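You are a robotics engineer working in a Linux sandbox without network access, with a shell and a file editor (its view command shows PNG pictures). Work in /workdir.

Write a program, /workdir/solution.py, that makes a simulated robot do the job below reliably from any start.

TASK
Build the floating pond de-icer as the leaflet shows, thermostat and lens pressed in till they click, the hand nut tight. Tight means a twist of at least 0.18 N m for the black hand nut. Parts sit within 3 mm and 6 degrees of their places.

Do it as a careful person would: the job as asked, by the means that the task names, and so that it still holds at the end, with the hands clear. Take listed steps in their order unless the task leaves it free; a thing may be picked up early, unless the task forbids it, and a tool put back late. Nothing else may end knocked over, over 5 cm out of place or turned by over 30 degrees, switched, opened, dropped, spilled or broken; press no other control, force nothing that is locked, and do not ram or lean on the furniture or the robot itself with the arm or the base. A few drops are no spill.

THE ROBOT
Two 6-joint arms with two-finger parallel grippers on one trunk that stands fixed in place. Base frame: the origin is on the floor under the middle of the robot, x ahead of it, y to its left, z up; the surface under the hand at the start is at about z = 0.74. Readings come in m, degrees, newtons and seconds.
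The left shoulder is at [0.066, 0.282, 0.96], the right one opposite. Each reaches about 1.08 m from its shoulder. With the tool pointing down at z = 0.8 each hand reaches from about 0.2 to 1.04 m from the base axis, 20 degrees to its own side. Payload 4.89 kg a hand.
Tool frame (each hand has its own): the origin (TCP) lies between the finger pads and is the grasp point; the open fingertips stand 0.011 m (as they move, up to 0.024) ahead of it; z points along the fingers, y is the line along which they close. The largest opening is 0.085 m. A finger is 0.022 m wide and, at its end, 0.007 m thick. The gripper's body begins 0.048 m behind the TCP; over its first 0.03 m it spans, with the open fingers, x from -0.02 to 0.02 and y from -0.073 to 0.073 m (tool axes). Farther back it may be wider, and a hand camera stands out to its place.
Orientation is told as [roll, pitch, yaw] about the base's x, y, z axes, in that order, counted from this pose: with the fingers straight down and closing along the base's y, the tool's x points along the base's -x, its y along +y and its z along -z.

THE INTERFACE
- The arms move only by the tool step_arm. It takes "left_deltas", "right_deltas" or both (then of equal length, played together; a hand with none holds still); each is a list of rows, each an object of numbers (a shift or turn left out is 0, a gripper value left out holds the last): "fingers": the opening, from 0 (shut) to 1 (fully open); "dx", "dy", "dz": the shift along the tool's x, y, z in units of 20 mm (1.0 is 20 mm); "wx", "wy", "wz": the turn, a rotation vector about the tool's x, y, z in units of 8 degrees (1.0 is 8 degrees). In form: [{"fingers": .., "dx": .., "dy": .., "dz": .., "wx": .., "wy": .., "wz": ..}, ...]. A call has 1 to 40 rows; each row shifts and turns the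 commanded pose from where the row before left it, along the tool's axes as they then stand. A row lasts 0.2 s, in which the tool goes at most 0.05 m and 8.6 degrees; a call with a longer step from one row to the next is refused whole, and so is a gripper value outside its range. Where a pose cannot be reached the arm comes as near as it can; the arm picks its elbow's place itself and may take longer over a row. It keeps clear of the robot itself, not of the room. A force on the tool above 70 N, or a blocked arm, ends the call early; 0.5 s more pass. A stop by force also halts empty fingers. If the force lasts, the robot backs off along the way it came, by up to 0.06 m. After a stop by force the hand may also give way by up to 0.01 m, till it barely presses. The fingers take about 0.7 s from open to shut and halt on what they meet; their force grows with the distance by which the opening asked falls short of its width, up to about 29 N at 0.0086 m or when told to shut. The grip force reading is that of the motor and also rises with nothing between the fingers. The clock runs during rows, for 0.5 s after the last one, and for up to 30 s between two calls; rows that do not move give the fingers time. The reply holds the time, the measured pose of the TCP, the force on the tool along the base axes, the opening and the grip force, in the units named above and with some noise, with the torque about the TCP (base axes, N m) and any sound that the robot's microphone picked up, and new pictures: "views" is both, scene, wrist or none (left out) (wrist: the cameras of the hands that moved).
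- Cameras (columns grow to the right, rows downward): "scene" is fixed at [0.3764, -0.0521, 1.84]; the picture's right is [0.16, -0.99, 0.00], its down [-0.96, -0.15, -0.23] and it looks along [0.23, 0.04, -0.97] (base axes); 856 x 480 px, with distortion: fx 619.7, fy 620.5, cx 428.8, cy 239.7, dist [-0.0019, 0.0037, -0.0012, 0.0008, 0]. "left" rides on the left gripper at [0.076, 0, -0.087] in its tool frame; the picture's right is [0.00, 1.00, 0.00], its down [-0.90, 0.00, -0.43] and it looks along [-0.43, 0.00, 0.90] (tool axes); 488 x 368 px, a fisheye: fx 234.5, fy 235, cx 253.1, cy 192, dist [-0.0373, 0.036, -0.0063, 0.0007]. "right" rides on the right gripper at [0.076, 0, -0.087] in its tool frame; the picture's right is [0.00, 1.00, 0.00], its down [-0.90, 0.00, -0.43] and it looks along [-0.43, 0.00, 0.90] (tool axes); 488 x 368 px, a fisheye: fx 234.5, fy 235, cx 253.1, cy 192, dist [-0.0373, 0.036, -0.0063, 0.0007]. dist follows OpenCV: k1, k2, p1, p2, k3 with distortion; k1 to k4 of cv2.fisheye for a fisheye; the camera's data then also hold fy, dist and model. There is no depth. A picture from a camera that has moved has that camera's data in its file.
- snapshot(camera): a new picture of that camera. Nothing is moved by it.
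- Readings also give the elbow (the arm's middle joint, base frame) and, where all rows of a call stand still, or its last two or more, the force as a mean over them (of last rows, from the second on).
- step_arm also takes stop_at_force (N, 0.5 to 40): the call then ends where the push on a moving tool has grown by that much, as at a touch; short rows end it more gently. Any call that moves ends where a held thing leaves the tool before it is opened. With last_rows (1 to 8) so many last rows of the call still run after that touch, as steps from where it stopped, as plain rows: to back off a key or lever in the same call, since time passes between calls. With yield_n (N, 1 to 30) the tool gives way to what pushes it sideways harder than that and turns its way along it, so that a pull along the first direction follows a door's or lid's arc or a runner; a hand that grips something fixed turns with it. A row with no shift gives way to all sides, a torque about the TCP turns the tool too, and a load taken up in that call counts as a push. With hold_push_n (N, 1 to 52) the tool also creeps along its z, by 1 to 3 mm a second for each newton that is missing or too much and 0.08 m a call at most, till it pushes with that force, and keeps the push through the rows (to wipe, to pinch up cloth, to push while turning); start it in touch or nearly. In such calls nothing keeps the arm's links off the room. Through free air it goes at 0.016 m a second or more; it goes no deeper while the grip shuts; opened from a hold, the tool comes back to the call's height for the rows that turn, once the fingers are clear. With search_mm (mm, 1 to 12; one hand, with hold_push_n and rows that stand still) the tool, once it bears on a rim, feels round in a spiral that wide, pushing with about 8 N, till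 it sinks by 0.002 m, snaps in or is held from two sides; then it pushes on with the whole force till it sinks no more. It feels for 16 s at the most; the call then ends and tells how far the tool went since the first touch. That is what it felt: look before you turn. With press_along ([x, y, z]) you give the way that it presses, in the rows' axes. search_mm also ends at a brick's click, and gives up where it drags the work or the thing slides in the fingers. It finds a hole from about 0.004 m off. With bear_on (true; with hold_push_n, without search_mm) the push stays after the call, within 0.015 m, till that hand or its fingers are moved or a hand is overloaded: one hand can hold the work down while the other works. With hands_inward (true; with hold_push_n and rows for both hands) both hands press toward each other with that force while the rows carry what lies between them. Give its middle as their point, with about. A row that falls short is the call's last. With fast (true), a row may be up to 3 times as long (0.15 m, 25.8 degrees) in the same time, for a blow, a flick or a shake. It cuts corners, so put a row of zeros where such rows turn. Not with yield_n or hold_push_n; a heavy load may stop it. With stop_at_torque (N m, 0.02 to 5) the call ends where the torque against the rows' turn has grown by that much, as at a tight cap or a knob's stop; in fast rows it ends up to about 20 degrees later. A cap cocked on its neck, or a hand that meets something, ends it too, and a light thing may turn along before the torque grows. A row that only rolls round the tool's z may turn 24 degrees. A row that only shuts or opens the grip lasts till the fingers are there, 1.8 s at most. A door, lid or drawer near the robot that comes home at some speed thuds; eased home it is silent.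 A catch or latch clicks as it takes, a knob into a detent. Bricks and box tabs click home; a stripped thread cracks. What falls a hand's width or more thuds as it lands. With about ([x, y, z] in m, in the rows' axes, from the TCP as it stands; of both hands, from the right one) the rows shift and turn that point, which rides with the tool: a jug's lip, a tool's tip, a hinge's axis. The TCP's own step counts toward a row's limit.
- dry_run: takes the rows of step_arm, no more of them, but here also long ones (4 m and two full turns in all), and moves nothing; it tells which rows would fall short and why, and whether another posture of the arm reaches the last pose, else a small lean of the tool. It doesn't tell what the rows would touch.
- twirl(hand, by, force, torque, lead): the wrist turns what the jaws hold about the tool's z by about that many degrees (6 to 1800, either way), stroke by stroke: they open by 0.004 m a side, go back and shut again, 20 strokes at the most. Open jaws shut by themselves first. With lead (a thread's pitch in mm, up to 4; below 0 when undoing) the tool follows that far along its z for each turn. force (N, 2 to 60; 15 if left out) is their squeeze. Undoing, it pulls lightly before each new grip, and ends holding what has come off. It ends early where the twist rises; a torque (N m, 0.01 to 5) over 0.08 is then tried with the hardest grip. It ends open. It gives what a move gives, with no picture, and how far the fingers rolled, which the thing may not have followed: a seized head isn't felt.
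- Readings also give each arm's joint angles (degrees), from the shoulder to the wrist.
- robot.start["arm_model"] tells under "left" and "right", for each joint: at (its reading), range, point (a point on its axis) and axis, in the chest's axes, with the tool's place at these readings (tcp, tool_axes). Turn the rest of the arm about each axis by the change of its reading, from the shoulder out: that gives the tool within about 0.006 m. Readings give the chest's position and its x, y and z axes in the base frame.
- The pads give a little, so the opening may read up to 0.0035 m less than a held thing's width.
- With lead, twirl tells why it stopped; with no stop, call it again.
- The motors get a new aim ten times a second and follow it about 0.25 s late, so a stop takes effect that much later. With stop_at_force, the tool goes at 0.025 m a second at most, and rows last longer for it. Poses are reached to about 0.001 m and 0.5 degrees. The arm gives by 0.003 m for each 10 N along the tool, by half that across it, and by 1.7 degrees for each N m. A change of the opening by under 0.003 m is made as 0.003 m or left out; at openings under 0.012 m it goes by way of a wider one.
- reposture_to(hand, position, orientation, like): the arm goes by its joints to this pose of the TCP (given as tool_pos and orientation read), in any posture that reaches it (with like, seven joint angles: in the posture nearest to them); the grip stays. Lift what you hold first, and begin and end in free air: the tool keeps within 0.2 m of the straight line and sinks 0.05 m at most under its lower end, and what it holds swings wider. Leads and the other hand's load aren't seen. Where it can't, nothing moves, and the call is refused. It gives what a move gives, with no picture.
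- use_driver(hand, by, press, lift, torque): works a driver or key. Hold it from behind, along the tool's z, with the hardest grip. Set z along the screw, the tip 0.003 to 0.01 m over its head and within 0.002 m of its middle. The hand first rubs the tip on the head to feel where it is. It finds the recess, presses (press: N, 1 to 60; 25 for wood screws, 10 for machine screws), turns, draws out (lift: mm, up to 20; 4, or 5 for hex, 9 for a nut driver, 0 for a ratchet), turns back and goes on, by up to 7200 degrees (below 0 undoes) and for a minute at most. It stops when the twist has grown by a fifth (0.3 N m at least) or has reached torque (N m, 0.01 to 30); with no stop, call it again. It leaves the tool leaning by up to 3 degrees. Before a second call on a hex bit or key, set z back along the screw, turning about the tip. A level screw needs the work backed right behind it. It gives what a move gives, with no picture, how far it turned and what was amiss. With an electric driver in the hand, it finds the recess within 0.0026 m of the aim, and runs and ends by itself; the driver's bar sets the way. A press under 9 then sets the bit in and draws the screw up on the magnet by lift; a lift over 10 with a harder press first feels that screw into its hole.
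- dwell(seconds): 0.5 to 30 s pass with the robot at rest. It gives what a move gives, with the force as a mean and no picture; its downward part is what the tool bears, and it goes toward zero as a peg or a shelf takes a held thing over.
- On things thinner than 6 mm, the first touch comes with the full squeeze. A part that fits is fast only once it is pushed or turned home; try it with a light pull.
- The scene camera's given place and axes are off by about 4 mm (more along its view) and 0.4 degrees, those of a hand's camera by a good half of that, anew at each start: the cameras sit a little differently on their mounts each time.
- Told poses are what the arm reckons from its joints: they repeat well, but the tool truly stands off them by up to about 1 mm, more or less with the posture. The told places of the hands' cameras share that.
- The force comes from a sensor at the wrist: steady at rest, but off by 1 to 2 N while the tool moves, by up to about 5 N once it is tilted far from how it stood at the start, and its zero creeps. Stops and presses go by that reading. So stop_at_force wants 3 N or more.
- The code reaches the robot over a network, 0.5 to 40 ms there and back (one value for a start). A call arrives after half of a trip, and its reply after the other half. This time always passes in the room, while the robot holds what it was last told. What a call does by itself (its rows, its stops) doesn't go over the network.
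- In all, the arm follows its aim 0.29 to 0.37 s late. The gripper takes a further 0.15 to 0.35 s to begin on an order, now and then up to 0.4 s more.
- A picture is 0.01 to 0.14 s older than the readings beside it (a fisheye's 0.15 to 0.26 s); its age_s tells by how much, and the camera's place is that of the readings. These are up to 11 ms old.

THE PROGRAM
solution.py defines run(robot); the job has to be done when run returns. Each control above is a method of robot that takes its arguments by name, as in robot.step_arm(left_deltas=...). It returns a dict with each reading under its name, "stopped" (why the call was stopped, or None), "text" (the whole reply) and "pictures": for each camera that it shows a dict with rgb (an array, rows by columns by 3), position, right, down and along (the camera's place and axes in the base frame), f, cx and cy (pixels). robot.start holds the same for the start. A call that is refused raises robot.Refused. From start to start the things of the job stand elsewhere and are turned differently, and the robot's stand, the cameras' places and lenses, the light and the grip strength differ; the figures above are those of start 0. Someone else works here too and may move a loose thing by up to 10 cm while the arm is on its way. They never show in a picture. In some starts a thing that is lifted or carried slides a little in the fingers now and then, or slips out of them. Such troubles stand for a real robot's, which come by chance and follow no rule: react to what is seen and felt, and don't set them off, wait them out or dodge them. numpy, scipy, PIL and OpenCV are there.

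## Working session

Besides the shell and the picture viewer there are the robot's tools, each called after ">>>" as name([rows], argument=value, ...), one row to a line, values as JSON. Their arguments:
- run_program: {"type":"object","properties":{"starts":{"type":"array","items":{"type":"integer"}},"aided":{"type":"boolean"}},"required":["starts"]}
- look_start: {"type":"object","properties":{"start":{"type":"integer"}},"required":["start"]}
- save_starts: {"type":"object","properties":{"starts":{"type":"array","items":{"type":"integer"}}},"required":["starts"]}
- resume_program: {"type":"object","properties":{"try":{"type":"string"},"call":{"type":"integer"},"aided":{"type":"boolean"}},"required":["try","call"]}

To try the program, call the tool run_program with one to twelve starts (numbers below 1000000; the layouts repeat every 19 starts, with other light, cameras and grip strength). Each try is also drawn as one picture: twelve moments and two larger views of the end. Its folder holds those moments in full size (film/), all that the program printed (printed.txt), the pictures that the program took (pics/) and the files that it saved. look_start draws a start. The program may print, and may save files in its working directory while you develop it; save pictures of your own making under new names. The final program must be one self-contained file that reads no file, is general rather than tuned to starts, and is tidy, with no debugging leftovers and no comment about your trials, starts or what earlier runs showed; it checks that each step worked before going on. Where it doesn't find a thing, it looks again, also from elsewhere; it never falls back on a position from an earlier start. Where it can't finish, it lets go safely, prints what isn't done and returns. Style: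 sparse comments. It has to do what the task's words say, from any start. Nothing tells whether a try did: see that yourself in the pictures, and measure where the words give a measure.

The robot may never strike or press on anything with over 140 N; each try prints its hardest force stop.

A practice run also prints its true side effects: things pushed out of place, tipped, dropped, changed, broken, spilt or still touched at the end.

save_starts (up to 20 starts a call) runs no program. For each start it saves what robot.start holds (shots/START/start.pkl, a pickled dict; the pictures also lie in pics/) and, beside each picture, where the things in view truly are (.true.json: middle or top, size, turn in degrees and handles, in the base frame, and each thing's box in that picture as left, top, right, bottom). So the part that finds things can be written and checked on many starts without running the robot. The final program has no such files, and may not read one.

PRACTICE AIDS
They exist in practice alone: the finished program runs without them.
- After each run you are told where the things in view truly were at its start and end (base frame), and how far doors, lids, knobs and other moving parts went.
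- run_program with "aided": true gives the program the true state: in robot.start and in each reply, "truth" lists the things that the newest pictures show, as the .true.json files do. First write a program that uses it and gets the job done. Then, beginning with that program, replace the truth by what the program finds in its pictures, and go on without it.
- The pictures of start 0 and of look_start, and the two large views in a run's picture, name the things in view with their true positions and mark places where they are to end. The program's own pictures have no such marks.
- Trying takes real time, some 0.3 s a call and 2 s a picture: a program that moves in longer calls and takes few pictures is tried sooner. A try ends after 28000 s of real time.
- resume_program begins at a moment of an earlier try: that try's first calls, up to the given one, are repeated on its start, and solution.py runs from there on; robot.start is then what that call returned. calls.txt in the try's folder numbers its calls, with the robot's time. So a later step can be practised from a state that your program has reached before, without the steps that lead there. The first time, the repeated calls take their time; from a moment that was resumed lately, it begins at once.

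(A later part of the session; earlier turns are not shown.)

```bash
cd /workdir && cat src/e_arm.py src/f_bench.py
```

```text
# ---------------------------------------------------------------- arms

JOINT = 0.075  # the room that a joint of the wrist needs round its centre


def tool_at(point, yaw, lean=0.0):
    """Tool pose; at yaw 0 the camera is on the robot's side, and lean lifts the camera."""
    return shift(*point) @ turn('z', yaw) @ turn('y', lean) @ FLIP


def split(pose):
    """A tool pose's tilt from the vertical, as a rotation vector, and its yaw about its own axis."""
    axis = np.cross([0, 0, -1], pose[:3, 2])
    tilt = axis / max(np.linalg.norm(axis), 1e-12) * math.radians(angle_between([0, 0, -1], pose[:3, 2]))
    return tilt, heading(Rotation.from_rotvec(-tilt).apply(-pose[:3, 0]))


class Posture(NamedTuple):
    spare: float  # how much farther the arm could stretch
    roll: float
    joints: np.ndarray  # the centres of the wrist's joints


class Arm:
    """One arm with its readings; keeps track of the commanded pose."""

    def __init__(self, robot, side):
        self.robot, self.side = robot, side
        self.sign = 1 if side == 'left' else -1
        model = robot.start['arm_model'][side]
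        point = np.array(model['point']) + robot.start['chest position']
        axis = np.array(model['axis'][1])
        self.shoulder = point[0]
        self.offset = abs((point[6] - point[0]) @ axis)
        self.length = sum(np.linalg.norm(np.cross(point[b] - point[a], axis)) for a, b in ((1, 3), (3, 4)))
        self.link = abs((point[6] - point[4]) @ model['axis'][5])
        self.hand = abs(np.subtract(model['tcp'], model['point'][5]) @ model['axis'][6])
        self.correction, self.wood, self.calibrated = np.zeros(6), None, False
        self.wall = 0.55
        self.load, self.grasp, self.heard = None, None, ''
        self.read(robot.start)
        self.forget_aim()

    def read(self, reply):
        side = self.side
        self.pose = shift(*reply[side + '_tool_pos']) @ turn('xyz', reply[side + '_orientation']) @ FLIP
        self.opening = reply[side + '_grip_width']
        self.force = np.array(reply.get(side + '_mean force', reply[side + '_force']))
        self.heard += str(reply.get('heard', ''))
        return reply

    def forget_aim(self):
        self.aim, self.samples = self.pose.copy(), 1

    def posture(self, pose):
        wrist = pose[:3, 3] - self.hand * pose[:3, 2] - self.shoulder
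        span = max(math.hypot(*wrist[:2]), self.offset + 1e-6)
        bearing = math.radians(heading(wrist)) + self.sign * math.asin(self.offset / span)
        across = np.array([-math.sin(bearing), math.cos(bearing), 0])
        link = np.cross(pose[:3, 2], across)
        link /= np.linalg.norm(link)
        knuckle = wrist - self.link * link
        return Posture(spare=self.length - np.linalg.norm(np.cross(knuckle, across)),
                       roll=math.degrees(math.atan2(-link @ pose[:3, 1], -link @ pose[:3, 0])),
                       joints=self.shoulder + [wrist, knuckle, knuckle + self.sign * self.offset * across])

    def reaches(self, pose):
        spare, roll, joints = self.posture(pose)
        return 0.012 < spare < self.length - 0.26 and abs(roll) < 168 and joints[:, 1].max() < self.wall - JOINT

    def within(self, pose):
        """The pose, drawn towards the shoulder and off the wall until the arm reaches it."""
        while True:
            spare, _, joints = self.posture(pose)
            if joints[:, 1].max() > self.wall - JOINT - 0.003:
                way = np.array([0.0, -1.0])
            elif spare < 0.015:
                way = self.shoulder[:2] * (1, 0.5) - pose[:2, 3]
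            else:
                return pose
            pose = shift(*0.005 * way / np.linalg.norm(way)) @ pose

    def path(self, start, goal, speed=0.03):
        """Poses a row apart, eased at both ends, that keep the wrist inside its range."""
        (tilt0, yaw0), (tilt1, yaw1) = split(start), split(goal)
        rolled = self.posture(goal).roll - self.posture(start).roll
        spin = rolled + wrap(yaw1 - yaw0 - rolled)
        distance = np.linalg.norm(goal[:3, 3] - start[:3, 3])
        rows = max(distance / speed, math.hypot(spin, math.degrees(np.linalg.norm(tilt1 - tilt0))) / 7.0)
        weights = np.ones(max(1, math.ceil(rows)))
        if rows > 2 and speed > 0.01:
            weights = np.r_[0.3, 0.7, weights[1:], 0.7, 0.3]
        poses = []
        for t in np.cumsum(weights) / weights.sum():
            point = start[:3, 3] + t * (goal[:3, 3] - start[:3, 3])
            poses.append(nudge(np.r_[point, tilt0 + t * (tilt1 - tilt0)]) @ turn('z', yaw0 + t * spin) @ FLIP)
        return poses

    def play(self, poses, opening=None, **options):
        """Runs through the poses. Returns why the call stopped, or None."""
        for first in range(0, len(poses), 40):
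            batch, rows = poses[first:first + 40], []
            for before, after in zip([self.aim] + batch, batch):
                step = step_of(inv(before) @ after) / np.array([0.02] * 3 + [math.radians(8)] * 3)
                rows.append(dict(zip(('dx', 'dy', 'dz', 'wx', 'wy', 'wz'), np.round(step, 6).tolist())))
            if opening is not None:
                rows[0]['fingers'] = float(np.clip(opening / 0.085, 0, 1))
            start = self.aim
            stopped = self.read(self.robot.step_arm(**{self.side + '_deltas': rows}, **options))['stopped']
            self.aim = batch[-1]
            if stopped or 'hold_push_n' in options:
                way = self.aim[:3, 3] - start[:3, 3]
                if stopped and 'as far along' in stopped and np.allclose(start[:3, :3], self.aim[:3, :3], atol=1e-4):
                    self.aim = shift(*way * ((self.pose[:3, 3] - start[:3, 3]) @ way) / (way @ way + 1e-12)) @ start
                else:
                    self.forget_aim()
                return stopped
        return None

    def glide(self, poses, opening=None):
        """Runs through poses in which nothing should be met, and comes to rest."""
        stopped = self.play(poses + poses[-1:] * 2, opening)
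        if stopped and 'left the tool' in stopped:
            raise Setback(f'the {self.load} has slipped out of the fingers')
        if stopped:
            raise Blocked(f'the {self.side} arm {stopped}')

    def move(self, *goals, speed=0.03, opening=None):
        """A move through free air; the readings then correct the tracked aim."""
        for goals in (goals, goals[-1:]):
            poses = [self.aim]
            for goal in goals:
                poses += self.path(poses[-1], goal, speed)
            self.glide(poses[1:], opening)
            error = step_of(inv(self.aim) @ self.pose)
            if np.linalg.norm(error[:3]) < 0.005:
                self.samples = 1 if np.linalg.norm(error[:3]) > 0.002 else min(self.samples + 1, 8)
                self.aim = self.aim @ nudge(error / self.samples)
                return
            self.forget_aim()
        raise Setback(f'the {self.side} arm fell short')

    def spin(self, goal):
        """Shifts to the goal, then rolls there in long steps."""
        start = shift(*goal[:3, 3] - self.aim[:3, 3]) @ self.aim
        roll = self.posture(start).roll - self.posture(goal).roll
        start = goal @ turn('z', -roll)
        rolls = np.linspace(0, roll, 2 + int(abs(roll) / 22))
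        self.glide([start @ turn('z', a) for a in rolls])

    def feel(self, goal, force=4.0, step=0.002, **options):
        """A straight move that ends at a touch. Returns whether it touched."""
        start = self.aim
        way = goal[:3, 3] - start[:3, 3]
        rows = min(40, max(1, math.ceil(np.linalg.norm(way) / step)))
        poses = [shift(*way * (k + 1) / rows) @ start for k in range(rows)]
        return bool(self.play(poses, stop_at_force=force, **options))

    def grip(self, opening):
        self.play([self.aim], opening)

    def holds(self):
        return self.load is not None and -0.005 < self.opening - self.grasp.width < 0.011

    def held(self):
        return self.pose @ self.grasp.hold

    def look(self):
        picture = self.robot.snapshot(camera=self.side)['pictures'][self.side]
        view = View(picture, self.correction, (gripper_shape(self.opening), self.pose), self.wood)
        if self.wood is None:
            self.wood = view.wood = view.wood_hue()
        return view


# ---------------------------------------------------------------- the table and what is on it

ORDER = ('guard', 'element', 'thermostat', 'float', 'cover', 'nut', 'lens')
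KEYED = ('guard', 'element', 'cover')

# where each part belongs, in the guard's frame
SEATS = {name: shift(x * MM, 0, z * MM) for name, (x, z) in {
    'guard': (0, 0), 'element': (0, 10), 'thermostat': (-31, 28.9), 'float': (0, 31),
    'cover': (0, 68.7), 'nut': (0, 86), 'lens': (-35, 84.7)}.items()}


class Bench:
    """Where the loose parts, the work and the obstacles are."""

    def __init__(self):
        self.places, self.built = {}, []
        self.work = self.leaflet = None
        self.low, self.high = np.zeros(2), np.zeros(2)

    def seat(self, name):
        return self.work @ SEATS[name]

    def things(self, without=None):
        return [(name, pose) for name, pose in [*self.places.items(), *((n, self.seat(n)) for n in self.built)]
                if name != without]

    def bodies(self, without=None):
        return [(SHAPES[name], pose) for name, pose in self.things(without)]

    def measure(self, chart):
        self.leaflet = chart.find('leaflet', yaws=range(-12, 13, 2))
        if self.leaflet is not None:
            self.low = np.array(chart.table_corner(self.leaflet))
            self.high = np.array([self.leaflet[0, 3] + 0.19, self.low[1] + TABLE_WIDTH])

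    def spot(self, chart, name, allowed=True):
        """Looks for a loose part where it could be. Returns its pose, or None."""
        cells = chart.points[..., :2]
        x, y, _ = np.moveaxis(apply(inv(self.leaflet), chart.points), -1, 0)
        allowed = allowed & ((cells > self.low) & (cells < self.high)).all(2) & ((x < 0) | (np.abs(y) > 0.21))
        for other, pose in self.things(name):
            allowed &= chart.distance(pose) > radius_of(other) + 0.4 * radius_of(name)
        return chart.find(name, allowed)

    def clear(self, points, margin, without=None):
        """Whether these points keep off the table, the fence on its left, its posts and what stands on it."""
        if points[:, 2].min() < TABLE - MM or points[:, 1].max() > self.high[1] - margin:
            return False
        solids = [(BULKS[name], shift(*pose[:3, 3])) for name, pose in self.things(without)]
        solids += [(POST, placed(self.high[0], y)) for y in (self.low[1], self.high[1])]
        solids.append((LEAFLET, self.leaflet @ turn('y', LEAFLET_LEAN)))
        return not any(shape.contains(apply(inv(pose), points), margin).any() for shape, pose in solids)

    def room(self, points, without):
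        """How far points (x, y) are from the table's edges, the leaflet and the other things."""
        room = np.minimum(points - self.low - 0.03, self.high - (0.24, 0.05) - points).min(-1)
        for name, pose in self.things(without):
            room = np.minimum(room, np.linalg.norm(points - pose[:2, 3], axis=-1) - radius_of(name))
        return room

    def free_spots(self, name, wish, radius):
        """Points on the table, best first, with this much room round them."""
        points = grid(wish, 0.24, 0.02, 0)[..., :2].reshape(-1, 2)
        room = self.room(points, name)
        cost = np.linalg.norm(points - wish, axis=1) + 3 * np.maximum(radius + 0.045 - room, 0)
        return [points[k] for k in cost.argsort() if room[k] > radius]

    def detour(self, name, start, goal):
        """The point by way of which a carried part passes over the least, or None if straight on is as good."""
        vias = grid((start + goal) / 2, 0.24, 0.02, 0)[..., :2].reshape(-1, 2)
        cost = 0
        for end in (start, goal):
            points = end + np.linspace(0, 1, 16)[:, None, None] * (vias - end)
            crowding = np.maximum(radius_of(name) + 0.025 - self.room(points, name), 0).mean(0)
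            cost += np.linalg.norm(vias - end, axis=1) * (1 + 200 * crowding)
        return vias[cost.argmin()] if cost.min() < cost[len(cost) // 2] - 0.03 else None


# ---------------------------------------------------------------- grasps

class Grasp(NamedTuple):
    hold: np.ndarray  # the part's pose in the tool's frame
    width: float
    opening: float

    def tool(self, pose):
        return pose @ inv(self.hold)


# x on the part, y beside the tool, fingertip height, width, opening (mm)
GRIPS = {
    'guard': (0, 0, 64, 10, 45), 'element': (32.5, 0, 43, 18, 45), 'float': (0, 65.5, 12, 45, 72),
    'cover': (0, 0, 6, 34, 54), 'nut': (0, 0, 6, 33, 54),
    'thermostat': (0, 0, 13, 16, 40), 'lens': (0, 0, 11, 16, 40),
}


def grasp_of(pose, grip, yaw, lean):
    x, y, tip, width, opening = np.multiply(grip, MM)
    pad, slant = 6 * MM, math.radians(lean)
    point = apply(turn('z', yaw), (0, y, tip + pad * math.cos(slant) + 11 * MM * abs(math.sin(slant)))) + (x, 0, 0)
    tool = footing(pose) @ tool_at(point, yaw, lean) @ shift(z=pad - tip_reach(width))
    return Grasp(inv(tool) @ pose, width, opening)


def slanted_grasp(name, pose):
    """A grasp on a lying plug that leaves room to stand it up."""
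    return grasp_of(pose, (13.6 - PLUGS[name].length / MM / 2, 0, 1.5, 16, 40), 0, 55)


def grasps(arm, name, pose, mounting):
    """Grasps on a part, best first. Those for mounting come straight down."""
    grip = GRIPS[name]
    ways = [(grip, yaw, 0) for yaw in range(-180, 180, 45 if name == 'nut' else 15)]
    if lying(pose):
        ways = [((0, 0, 2, PLUGS[name].length / MM if yaw % 180 else 16, 40), yaw + skew, 5 * (yaw % 180) + 25 * abs(skew))
                for yaw in (0, 90, 180, -90) for skew in (0, 12, -12, 24, -24)]
    elif name == 'float':
        ways += [((0, -grip[1], *grip[2:]), yaw, 0) for _, yaw, _ in ways]
    elif name in KEYED and mounting:
        ways = [(grip, yaw + back, 3 * abs(yaw) + 4 * back) for yaw in (0, 15, -15, 30, -30) for back in (0, 180)]
    elif name == 'cover':
        ways = [way for way in ways if abs(wrap(way[1], 180)) <= 30]
    rated = []
    for (grip, yaw, cost), lean in itertools.product(ways, (0,) if mounting else (0, 12, -12, 22, -22, 32, -32)):
        grasp = grasp_of(pose, grip, yaw, lean)
        cost += 20 * abs(lean) + abs(arm.posture(grasp.tool(pose)).roll) + 10 * (grip[1] * arm.sign < 0)
        rated.append((cost, grasp))
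    return [grasp for _, grasp in sorted(rated, key=lambda entry: entry[0])]
```

```bash
cd /workdir && cat src/g_handler.py
```

```text
# ---------------------------------------------------------------- handling parts

HOVER = 0.042
SAG = 0.025  # how far a part may slide down in the fingers
MATCH = 0.35
SURVEY = ((0.50, 0.25, 1.06, 0, 5), (0.76, 0.25, 1.08, 0, -10), (0.62, 0.30, 1.06, -70, 5), (0.58, 0.16, 1.0, 40, 0))


class Handler:
    """Finds, picks, carries and puts down the loose parts."""

    def __init__(self, robot):
        self.arms = [Arm(robot, 'left'), Arm(robot, 'right')]
        self.bench = Bench()

    def other(self, arm):
        return self.arms[arm is self.arms[0]]

    def arm_for(self, pose):
        return self.arms[int(pose[1, 3] < 0)]

    def park(self, arm):
        home = arm.within(tool_at((0.40, arm.sign * 0.36, 0.98), 0))
        if apart(arm.aim, home) > 0.01:
            arm.move(arm.within(at_least(arm.aim, 0.2)), home, speed=0.04)

    def travel(self, arm, goal, opening=None):
        """Goes to the goal by the lowest straight way that is clear."""
        self.park(self.other(arm))
        hand = hand_cloud(round(max(arm.opening, opening or 0) / MM))
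        load = apply(arm.grasp.hold, BULKS[arm.load].cloud()) if arm.load else hand[:0]
        for height in np.arange(0.04 if arm.load else 0.13, 0.3, 0.01):
            ends = [arm.within(at_least(pose, height)) for pose in (arm.aim, goal)]
            sweep = np.vstack([apply(raised(pose, -drop), cloud) for pose in [ends[0], *arm.path(*ends)]
                               for cloud, drop in ((hand, 0.008), (load, SAG))])
            if self.bench.clear(sweep, 0.012):
                break
        arm.move(*ends, goal, opening=opening)

    def carry(self, arm, goal):
        """Carries the held part to just above the goal, over bare table where it can."""
        tool = raised(arm.grasp.tool(goal), SAG + 0.01)
        via = self.bench.detour(arm.load, arm.held()[:2, 3], goal[:2, 3])
        if via is not None:
            way = arm.path(arm.aim, tool)
            midway = way[len(way) // 2]
            self.travel(arm, arm.within(shift(*via - (midway @ arm.grasp.hold)[:2, 3], 0.01) @ midway))
        self.travel(arm, tool)

    def usable(self, arm, tool, opening, name):
        """Whether the hand gets to this pose and back without meeting anything but that part."""
        for pose in (tool, tool @ shift(z=-HOVER)):
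            joints = arm.posture(pose).joints
            if not (arm.reaches(pose) and joints[:, 2].min() > TABLE + 2 * JOINT and self.bench.clear(joints, JOINT)
                    and self.bench.clear(apply(pose, hand_cloud(round(opening / MM))), 0.008, name)):
                return False
        return True

    def can_hold(self, arm, grasp, name, pose):
        return self.usable(arm, grasp.tool(pose), grasp.opening, name)

    def survey(self, names):
        """Looks over the table from more and more places until these parts are found."""
        bench, views = self.bench, []
        for count, (x, y, z, yaw, lean) in enumerate(SURVEY):
            for arm in self.arms:
                goal = arm.within(tool_at((x, arm.sign * y, z), arm.sign * yaw, lean))
                arm.move(arm.within(at_least(arm.aim, 0.22)), goal, speed=0.045, opening=0.085)
            views += [arm.look() for arm in self.arms]
            if count == 0:
                continue
            chart = Chart(views, (0.72, 0), 0.75)
            if bench.leaflet is None:
                bench.measure(chart)
            if bench.leaflet is not None:
                self.arms[0].wall = bench.high[1]
                for name in BULKS:
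                    if name not in bench.built and (pose := bench.spot(chart, name)) is not None:
                        bench.places[name] = pose
                if all(name in bench.places for name in names):
                    return
        if bench.leaflet is None or names[0] not in bench.places:
            raise Unfinished(f'the {names[0]} is nowhere to be seen')

    def glance(self, name):
        """Looks at a part from above, following it if it has moved. Returns the arm and its view."""
        bench = self.bench
        for _ in range(4):
            if name not in bench.places:
                self.survey([name])
            last = bench.places[name]
            arm = self.arm_for(last)
            self.travel(arm, arm.within(tool_at(placed(*last[:2, 3])[:3, 3] + (0.03, 0, 0.15), 0)), 0.085)
            view = arm.look()
            chart = Chart([view], last[:2, 3], 0.36)
            del bench.places[name]
            for other, old in [(name, last), *bench.places.items()]:
                if other == name or chart.shows(old):
                    pose = bench.spot(chart, other, chart.distance(old) < 0.13)
                    if pose is not None and (other == name or apart(pose, old) > 0.02):
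                        bench.places[other] = pose
            if name in bench.places and apart(bench.places[name], last) < 0.03:
                return arm, view
        raise Setback(f'the {name} does not stay in view')

    def locate(self, name):
        """Fits a loose part's whole pose. Returns the arm on its side."""
        bench = self.bench
        on_top = name in bench.places and bench.places[name][2, 2] < -0.5
        arm, view = self.glance(name)
        if name in PLUGS:
            # from above, the two ends of a standing lens look alike
            pitches = (90, 180 * on_top) if name == 'lens' else (90, 0, 180)
            pose, quality = fit_plug(view, name, bench.places[name], pitches)
            for yaw in (0, 45, -45, 90, -90, 135, -135):
                overhead = tool_at(footing(pose)[:3, 3] + (0, 0, 0.045), yaw) @ shift(-0.076)
                if self.usable(arm, overhead, 0.085, name):
                    self.travel(arm, overhead)
                    pose, quality = fit_plug(arm.look(), name, pose, pitches)
                    break
            fitted = quality > 0.7
        else:
            pose, match = fit_turned(view, name, bench.places[name], bench.bodies(name))
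            fitted = match > MATCH or not arm.calibrated
        if not fitted:
            raise Setback(f'the {name} does not lie as expected')
        bench.places[name] = pose
        return arm

    def calibrate(self, arm, guard):
        """Fits the camera's place on the hand to views of the guard. Returns the guard's pose."""
        views = []
        for x, y, z, yaw in ((0, 0, 0.13, 0), (0.04, 0.03, 0.16, -70), (0.04, -0.03, 0.16, 70), (0.07, 0, 0.2, 0)):
            goal = arm.within(tool_at(guard[:3, 3] + (x, y, z), yaw))
            if views:
                arm.move(goal)
            else:
                self.travel(arm, goal, 0.085)
            views.append(arm.look())
        guard, _ = fit_level(views[0], 'guard', guard, span=8, twist=5)
        guard, match = refine(views, SHAPES['guard'], guard, footing(guard), [9, 9, 0, 0, 0, 9], calibrate=True,
                              reaches=(7, 6, 5, 4, 3, 2.5, 2, 1.5, 1.5, 1.5))
        arm.calibrated = match > 0.42
        if not arm.calibrated:
            arm.correction[:] = 0
            raise Setback('the views of the guard disagree')
        return guard

    def study(self, arm, name):
        """Checks and refines a part's place from close by. Returns by how much its reverse fits better."""
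        view, pose, doubt = arm.look(), self.bench.places[name], 0.0
        if name in PLUGS:
            outline = Outline(view, name, pose, with_metal=True)
            pose, rating = outline.settle(pose)
            doubt = outline.settle(pose @ UPSIDE_DOWN, 1)[1] - rating
            fitted = rating > 0.6 * outline.full
        else:
            pose, match = fit_level(view, name, pose, self.bench.bodies(name), 4, 5 * (name != 'float'))
            fitted = match > (0.25 if name == 'float' else MATCH)
        if not fitted:
            raise Setback(f'the {name} has moved')
        self.bench.places[name] = pose
        return doubt

    def pick(self, arm, name, grasp):
        places = self.bench.places
        self.travel(arm, grasp.tool(places[name]) @ shift(z=-HOVER), grasp.opening)
        doubt = self.study(arm, name)
        arm.move(grasp.tool(places[name]) @ shift(z=-HOVER))
        if arm.feel(grasp.tool(places[name]), 5, 0.004):
            raise Setback(f'the hand met something on its way to the {name}')
        if doubt + self.study(arm, name) > 2 and not lying(places[name]):
            places[name] = places[name] @ UPSIDE_DOWN
            raise Setback(f'the {name} stands on its other end')
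        arm.move(grasp.tool(places[name]))
        arm.grip(0)
        hold = inv(arm.pose) @ places[name]
        hold[1, 3] = grasp.hold[1, 3]  # the fingers centre what they close on
        arm.load, arm.grasp = name, grasp._replace(hold=hold)
        if not arm.holds():
            arm.grip(grasp.opening)
            raise Setback(f'the {name} is not in the grip')
        del places[name]
        arm.move(raised(arm.aim, 0.02), speed=0.01)

    def put(self, arm, goal):
        self.carry(arm, goal)
        arm.feel(raised(arm.grasp.tool(goal), -0.004), 3.5, 0.002)
        self.bench.places[arm.load], arm.load = goal, None
        arm.grip(arm.grasp.opening)
        arm.move(arm.aim @ shift(z=-HOVER), speed=0.01)

    def handy_spots(self, arm, name):
        if name == 'guard':
            return self.bench.free_spots(name, (0.56, 0), 0.1)[:12]
        spots = self.bench.free_spots(name, (0.5, arm.sign * 0.25), radius_of(name) + 0.025)
        return [spot for spot in spots if spot[1] * arm.sign > 0.05][:24]

    def mounting_grasp(self, arm, name, pose):
        for grasp in grasps(arm, name, pose, True):
            if self.can_hold(arm, grasp, name, pose) and (
                    name not in KEYED or self.bench.work is None or arm.reaches(grasp.tool(self.bench.seat(name)))):
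                return grasp
        return None

    def tippings(self, arm, name, pose):
        """Grasps and goals that stand a lying plug up, or lay one down that stands on its top."""
        spots = [pose[:2, 3]] * int(pose[0, 3] < 0.8) + self.handy_spots(arm, name)
        for yaw in [heading(pose[:3, 2])] if lying(pose) else range(-135, 136, 45):
            flip = np.eye(4) if lying(pose) else inv(plug_on_table(name, *pose[:2, 3], yaw, 0)) @ pose
            grasp = slanted_grasp(name, plug_on_table(name, 0, 0, 0, 90))
            grasp = grasp._replace(hold=grasp.hold @ flip)
            if self.can_hold(arm, grasp, name, pose):
                for spot, change in itertools.product(spots, (0, 45, -45)):
                    goal = plug_on_table(name, *spot, yaw + change, 0 if lying(pose) else 90) @ flip
                    if self.can_hold(arm, grasp, name, goal) and (lying(goal) or self.mounting_grasp(arm, name, goal)):
                        yield grasp, goal

    def shifts(self, arm, name, pose):
        """Grasps and goals that bring a part to a place from which it is easy to take further."""
        options = [grasp for grasp in grasps(arm, name, pose, False) if self.can_hold(arm, grasp, name, pose)]
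        for spot in self.handy_spots(arm, name):
            if lying(pose):
                goals = [plug_on_table(name, *spot, arm.sign * yaw, 90) for yaw in (45, 90, 0, -45, -90)]
                goals = (goal for goal in goals if any(self.tippings(arm, name, goal)))
            else:
                goals = [placed(*spot) @ inv(footing(pose)) @ pose]
                goals = (goal for goal in goals if self.mounting_grasp(arm, name, goal))
            for goal in goals:
                yield from ((grasp, goal) for grasp in options if self.can_hold(arm, grasp, name, goal))

    def relocate(self, arm, name):
        pose = self.bench.places[name]
        tippings = self.tippings(arm, name, pose) if name in PLUGS and pose[2, 2] < 0.5 else ()
        for grasp, goal in itertools.chain(tippings, self.shifts(arm, name, pose)):
            self.pick(arm, name, grasp)
            return self.put(arm, goal)
        raise Unfinished(f'the {name} is out of reach')

    def fetch(self, name):
        """Takes a part in the grasp that mounts it. Returns the arm."""
        for _ in range(6):
            arm = self.locate(name)
            pose = self.bench.places[name]
            if pose[2, 2] > 0.5 and (grasp := self.mounting_grasp(arm, name, pose)):
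                self.pick(arm, name, grasp)
                return arm
            self.relocate(arm, name)
        raise Setback(f'the {name} cannot be taken upright')

    def on_table(self, arm, spots, pose):
        """The held part, turned as in this pose, at the first of these spots where it can be set down; or None."""
        rise = 0 if arm.load not in PLUGS else 8 * MM if lying(pose) else PLUGS[arm.load].length / 2
        goals = (shift(*np.r_[spot, TABLE + rise] - pose[:3, 3]) @ pose for spot in spots)
        return next((goal for goal in goals if self.can_hold(arm, arm.grasp, arm.load, goal)), None)

    def recover(self):
        """Lifts the hands clear and puts down what they still hold."""
        bench = self.bench
        for arm in self.arms:
            if arm.holds():
                if bench.built and apart(arm.held(), bench.work) < 0.1:
                    arm.move(raised(arm.aim, max(0.0, TABLE + 0.135 - arm.held()[2, 3])), speed=0.01)
                spots = bench.free_spots(arm.load, arm.held()[:2, 3], radius_of(arm.load) + 0.025)
                goal = self.on_table(arm, self.handy_spots(arm, arm.load) + spots, arm.held())
                if goal is None:
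                    raise Unfinished(f'there is no room for the {arm.load}')
                self.put(arm, goal)
            elif arm.load:
                bench.places[arm.load], arm.load = placed(*arm.held()[:2, 3]), None
            if arm.aim[2, 3] < TABLE + 0.155:
                arm.move(arm.within(at_least(arm.aim, 0.16)), speed=0.015)
```

```bash
cd /workdir && cat src/h_job.py
```

```text
# ---------------------------------------------------------------- the job

# the part that a part is aimed at, and the heights over its seat (mm) at which the aim is checked
STATIONS = {
    'element': ('guard', (97, 14)), 'thermostat': ('element', (16,)), 'float': ('element', ()),
    'cover': ('element', (38, 16)), 'nut': ('cover', (20,)), 'lens': ('cover', (12,)),
}
# how high over its seat (mm) a part stops when it has found its way in, and how much higher it may read
ENTRIES = {'element': (0, 4.5), 'thermostat': (0, 8), 'float': (0, 8), 'cover': (0, 4.5), 'nut': (7.5, 4), 'lens': (0, 4.5)}
HOPS = [(0, 0)] * 2 + [(r * math.cos(a), r * math.sin(a)) for r, count in ((1.0, 4), (2.0, 8))
                       for a in np.arange(count) * 2 * np.pi / count]
WORK_TOP = 0.105
NUT_PITCH, NUT_TWIST = 1.25 * MM, 0.28


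class Job(Handler):
    def __init__(self, robot):
        super().__init__(robot)
        self.refused, self.hand = robot.Refused, self.arms[1]
        self.undone, self.knocks = list(ORDER), 0

    def build(self):
        self.attempt(self.survey, ORDER)
        self.attempt(self.set_out)
        for name in ORDER:
            self.attempt(self.install, name)
            self.undone.remove(name)

    def attempt(self, step, *arguments):
        for count in range(16):
            try:
                if count:
                    self.recover()
                return step(*arguments)
            except (Setback, self.refused) as setback:
                print(f'Trying again: {setback}.')
                if isinstance(setback, Blocked):
                    self.knocks += 1
                    self.arms[0].wall -= 0.02
                    if self.knocks > 2:
                        raise Unfinished('the arms keep meeting something') from setback
        raise Unfinished('a step keeps failing')

    def leave(self):
        """Puts down what is still held and takes the hands away."""
        for _ in range(3):
            try:
                self.recover()
                for arm in self.arms:
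                    self.park(arm)
                return
            except (Setback, Unfinished, self.refused) as trouble:
                print(f'Clearing away: {trouble}.')

    def install(self, name):
        if name == 'guard':
            return self.settle_in()
        if name not in self.bench.built:
            self.mount(name)
        if name in PLUGS:
            self.click(name)
        elif name == 'float':
            self.centre_float()
        elif name == 'nut':
            self.fasten()

    def set_out(self):
        """Puts the guard where both hands work on it with ease."""
        arm = self.locate('guard')
        if not arm.calibrated:
            self.bench.places['guard'] = self.calibrate(arm, self.bench.places['guard'])
        self.relocate(arm, 'guard')

    def settle_in(self):
        bench = self.bench
        self.locate('guard')
        for arm in self.arms:
            if not arm.calibrated:
                bench.places['guard'] = self.calibrate(arm, bench.places['guard'])
        bench.work = bench.places.pop('guard')
        bench.built.append('guard')

    # ------------------------------------------------------------ seeing the work and the held part

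    def fit_work(self, arm, view, part, fit, **options):
        """Fits a mounted part in this view and updates the work's pose. Returns whether it fitted."""
        bench = self.bench
        bodies = bench.bodies(part) + ([(SHAPES[arm.load], arm.held())] if arm.load else [])
        pose, match = fit(view, part, bench.seat(part), bodies, **options)
        if match > MATCH:
            bench.work = pose @ inv(SEATS[part])
        return match > MATCH

    def facing(self, arm, point):
        """The tool at this point, pointing down and in line with the work."""
        tool = tool_at(point, heading(self.bench.work[:3, 0]))
        return tool if abs(arm.posture(tool).roll) < 150 else tool @ turn('z', 180)

    def find_work(self, arm, part):
        """Looks at the work from above, following it if it has moved. Returns the view."""
        bench = self.bench
        for _ in range(3):
            if not arm.load:
                goal = self.facing(arm, bench.work[:3, 3] + (0, 0, 0.16)) @ shift(-0.05)
            elif radius_of(arm.load) < 0.03:
                goal = self.over_seat(arm)
            else:
                goal = self.over_seat(arm) @ shift(-0.075, 1.7 * arm.grasp.hold[1, 3] * (arm.load == 'float'))
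            self.travel(arm, arm.within(goal), None if arm.load else 0.06)
            view = arm.look()
            if arm.load:
                self.fit_hold(arm, view)
            if self.fit_work(arm, view, part, fit_turned, favour=0.04):
                return view
            rim = 'float' if 'float' in bench.built else 'guard'
            pose, _ = search([view], SHAPES[rim], poses_round(bench.seat(rim), bench.work, x=(111, 3), y=(111, 3)))
            bench.work = pose @ inv(SEATS[rim])
        raise Setback('the work is not where it was')

    def fit_hold(self, arm, view):
        """Refines how the part sits in the fingers; one that has slid far has to be gripped anew."""
        name, pose = arm.load, arm.held()
        frame = arm.pose @ shift(z=tip_reach(arm.opening) - 6 * MM)
        if name in PLUGS:
            outline = Outline(view, name, pose)
            pose, rating = outline.climb(pose, frame, [1, 0.5, 0, 0, 0, 0])
            firm = rating > 0.75 * outline.full and apart(pose, frame) < 3.5 * MM
        else:
            shape, free = SHAPES[name], name != 'float'
            pose, _ = search([view], shape, poses_round(pose, frame, x=(3, 1), y=(free, 1), rz=(17.5 * free, 2.5)))
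            pose, _ = refine([view], shape, pose, frame, [2, free, 0, 0, 0, 3 * free])
            loose, match = refine([view], shape, pose, frame, [3, 1, 5, 2, 3, 3 * free], reaches=(5, 4, 3, 2, 1.5))
            firm = match > 0.42 and pose[2, 3] - loose[2, 3] < 4.5 * MM and angle_between(loose[:3, 2], pose[:3, 2]) < 5
        if not firm:
            raise Setback(f'the {name} has slid in the fingers')
        arm.grasp = arm.grasp._replace(hold=inv(arm.pose) @ pose)

    # ------------------------------------------------------------ putting a part on

    def aim_at_seat(self, arm, offset=(0, 0)):
        """The tool pose that seats the held part."""
        seat = self.bench.seat(arm.load) @ shift(*np.multiply(offset, MM))
        if arm.load not in KEYED:
            seat = seat @ turn('z', split(self.facing(arm, seat[:3, 3]))[1] - split(arm.grasp.tool(seat))[1])
        return arm.grasp.tool(seat)

    def over_seat(self, arm):
        """The same, but so high that the part passes over the work even if it slides."""
        bottom = SEATS[arm.load][2, 3] + SHAPES[arm.load].cloud()[:, 2].min()
        return raised(self.aim_at_seat(arm), WORK_TOP + (SAG if arm.load in ('element', 'float') else 0.012) - bottom)

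    def gap(self, arm):
        """How high the held part stands over its seat."""
        if not arm.holds():
            raise Setback(f'the {arm.load} has left the fingers')
        return arm.held()[2, 3] - self.bench.seat(arm.load)[2, 3]

    def bring(self, arm):
        """Carries the held part low to the side of the work, and checks the grip before it goes over it."""
        work, radius = self.bench.work[:2, 3], radius_of(arm.load)
        way = arm.held()[:2, 3] - work
        wish = work + way / np.linalg.norm(way) * (radius_of('float') + radius + 0.05)
        pose = self.aim_at_seat(arm) @ arm.grasp.hold
        if (goal := self.on_table(arm, self.bench.free_spots(arm.load, wish, radius + 0.02)[:30], pose)) is not None:
            self.carry(arm, goal)
            self.fit_hold(arm, arm.look())

    def lower(self, arm, end, slack, beyond):
        """Feels the held part down to a height over its seat (mm), aiming anew and aside where it catches."""
        for offset in HOPS:
            view = arm.look()
            self.fit_hold(arm, view)
            if arm.load not in ('float', 'cover'):
                self.fit_work(arm, view, STATIONS[arm.load][0], fit_level, span=2, twist=2.5)
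            goal = self.aim_at_seat(arm, offset)
            arm.move(raised(goal, self.gap(arm)), speed=0.01)
            arm.feel(raised(goal, (end - beyond) * MM), 4.5, 0.001 if arm.load in PLUGS and beyond else 0.002)
            if self.gap(arm) < (end + slack) * MM:
                return
            arm.move(raised(arm.aim, 0.004), speed=0.01)
        raise Setback(f'the {arm.load} does not go down')

    def mount(self, name):
        arm = self.hand = self.fetch(name)
        part, heights = STATIONS[name]
        self.bring(arm)
        self.find_work(arm, part)
        arm.move(self.over_seat(arm), speed=0.02)
        arm.heard = ''
        for height in heights:
            self.lower(arm, height, 2.5, 0)
        self.lower(arm, *ENTRIES[name], 6)
        if name in PLUGS:
            for force in (10, 15):
                if self.gap(arm) > 3 * MM:
                    arm.feel(raised(arm.aim, -0.016), force, 0.001)
        self.release(arm)

    def release(self, arm):
        self.bench.built.append(arm.load)
        arm.grip(arm.grasp.width + (0.008 if arm.load == 'float' else 0.014))
        arm.load = None
        arm.move(at_least(arm.aim, 0.16), speed=0.015)

    def astray(self, name):
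        """Takes a part that is not at its seat for a loose one again."""
        self.bench.built.remove(name)
        self.bench.places[name] = placed(*self.bench.seat(name)[:2, 3])
        return Setback(f'the {name} is not at its seat')

    # ------------------------------------------------------------ making it fast

    def centre_float(self):
        """Measures how the float lies on the guard and shifts it till it is centred."""
        arm, bench = self.hand, self.bench
        for _ in range(4):
            view = self.find_work(arm, 'element')
            seat = bench.seat('float')
            pose, match = fit_level(view, 'float', seat, bench.bodies('float'), 8)
            if match < MATCH:
                raise self.astray('float')
            if apart(pose, seat) < 1.8 * MM:
                return
            error = pose[:3, 3] - seat[:3, 3]
            tool = self.facing(arm, pose[:3, 3]) @ shift(0, -arm.grasp.hold[1, 3], -arm.grasp.hold[2, 3])
            arm.move(at_least(tool, 0.16), opening=0.056)
            if arm.feel(tool, 5, 0.004):
                raise Setback('the hand met something on its way to the float')
            arm.grip(0)
            tool = shift(*-error) @ arm.aim
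            arm.move(raised(arm.aim, 0.004), raised(tool, 0.004), speed=0.005)
            arm.feel(raised(tool, -0.01), 4.5)
            arm.grip(0.053)
            arm.move(at_least(arm.aim, 0.16), speed=0.015)
        raise Setback('the float does not stay centred')

    def touch(self, arm, point):
        """Brings the shut fingertips down on a point. Returns the tool's pose for that point."""
        goal = self.facing(arm, point + (0, 0, tip_reach(0)))
        arm.move(at_least(goal, 0.16), opening=0)
        arm.move(raised(goal, 0.014), speed=0.015)
        arm.feel(raised(goal, -0.008), 5, 0.001)
        return goal

    def click(self, name):
        """Presses a plug home with the shut fingertips."""
        arm, bench = self.hand, self.bench
        view = self.find_work(arm, STATIONS[name][0])
        if not stands_in(view, name, bench.seat(name)):
            raise self.astray(name)
        goal = self.touch(arm, raised(bench.seat(name), PLUGS[name].length / 2)[:3, 3])
        for force in (18, 28, 40):
            arm.feel(raised(arm.aim, -0.022), force, 0.001)
            if 'snap' in arm.heard:
                break
        else:
            arm.play([arm.aim] * 20, hold_push_n=50)
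            arm.move(raised(goal, 0.014), speed=0.01)
            arm.feel(raised(goal, -0.008), 5, 0.001)
        gap = arm.pose[2, 3] - goal[2, 3]
        arm.move(at_least(goal, 0.16), speed=0.015)
        if abs(gap) > 2.5 * MM:
            raise Setback(f'the {name} is not home')

    def nut_rise(self, arm):
        """Feels how high the nut stands over the cover's hub."""
        self.find_work(arm, 'cover')
        goal = self.touch(arm, self.bench.work[:3, 3] + (0, 0, WORK_TOP))
        rise = arm.pose[2, 3] - goal[2, 3]
        arm.move(at_least(goal, 0.16), speed=0.015)
        if rise < -2.5 * MM:
            raise self.astray('nut')
        return rise

    def nut_tool(self, arm, rise, roll):
        """The tool pose on the nut, with the wrist at this roll."""
        tool = tool_at(self.bench.seat('nut')[:3, 3] + (0, 0, rise + 30.5 * MM), 0)
        return tool @ turn('z', arm.posture(tool).roll - roll)

    def reach_nut(self, arm, rise, roll):
        arm.move(at_least(self.nut_tool(arm, rise, roll), 0.16), opening=0.044)
        if arm.feel(self.nut_tool(arm, rise, roll), 5, 0.003):
            raise Setback('the hand met something on its way to the nut')

    def stroke(self, arm, rise, roll, degrees, rate, torque):
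        """One turn of the nut with the wrist. Returns whether the twist ended it."""
        arm.spin(self.nut_tool(arm, rise, roll))
        arm.grip(0)
        if abs(arm.opening - 0.033) > 0.004:
            arm.grip(0.05)
            raise Setback('the nut is not in the grip')
        pressed = raised(arm.aim, -2 * MM)
        arm.play([pressed])
        stopped = arm.play([pressed @ turn('z', a) for a in np.arange(rate, degrees + 0.1, rate)], stop_at_torque=torque)
        arm.grip(0.044)
        return bool(stopped) and 'torque' in stopped

    def run_down(self, arm, rise):
        self.reach_nut(arm, rise, 150)
        for left in np.arange(rise, -1.5 * MM, -NUT_PITCH * 300 / 360):
            if self.stroke(arm, max(left, 0.0), 150, 300, 15, 0.1):
                break
        arm.move(at_least(arm.aim, 0.16), speed=0.015)

    def resting_pose(self, helper):
        """Shut fingertips on the float, leaning away from the nut."""
        rest = tool_at(self.bench.work[:3, 3] + (0, helper.sign * 0.07, 0.069), -helper.sign * 90, -45)
        return rest @ shift(-0.011, 0, -tip_reach(0))

    def tighten(self, arm):
        """One hand holds the work down by the float while the other turns the nut. Returns whether it is tight."""
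        if not self.other(arm).reaches(self.resting_pose(self.other(arm))):
            arm = self.other(arm)
        self.find_work(arm, 'cover')
        helper = self.other(arm)
        rest = self.resting_pose(helper)
        helper.move(raised(rest, 0.1), raised(rest, 0.015), opening=0)
        if not helper.feel(raised(rest, -0.008), 4, 0.002):
            raise Setback('the float is not under the helping hand')
        helper.play([raised(helper.aim, -k * MM) for k in (2, 4, 6, 8)])
        self.reach_nut(arm, 0, 30)
        tight = any(self.stroke(arm, 0, 30, 60, 1.5, NUT_TWIST) for _ in range(8))
        arm.move(at_least(arm.aim, 0.16), speed=0.015)
        helper.move(raised(rest, 0.1), speed=0.01)
        return tight

    def fasten(self):
        arm = self.hand
        if (rise := self.nut_rise(arm)) > 1 * MM:
            self.run_down(arm, rise)
        if not self.tighten(arm) or self.nut_rise(arm) > 2 * MM:
            raise Setback('the nut is not tight on the cover')


def run(robot):
    job = Job(robot)
    try:
        job.build()
    except Unfinished as trouble:
        print(f'Not done: {", ".join(job.undone)} ({trouble}).')
    job.leave()
```

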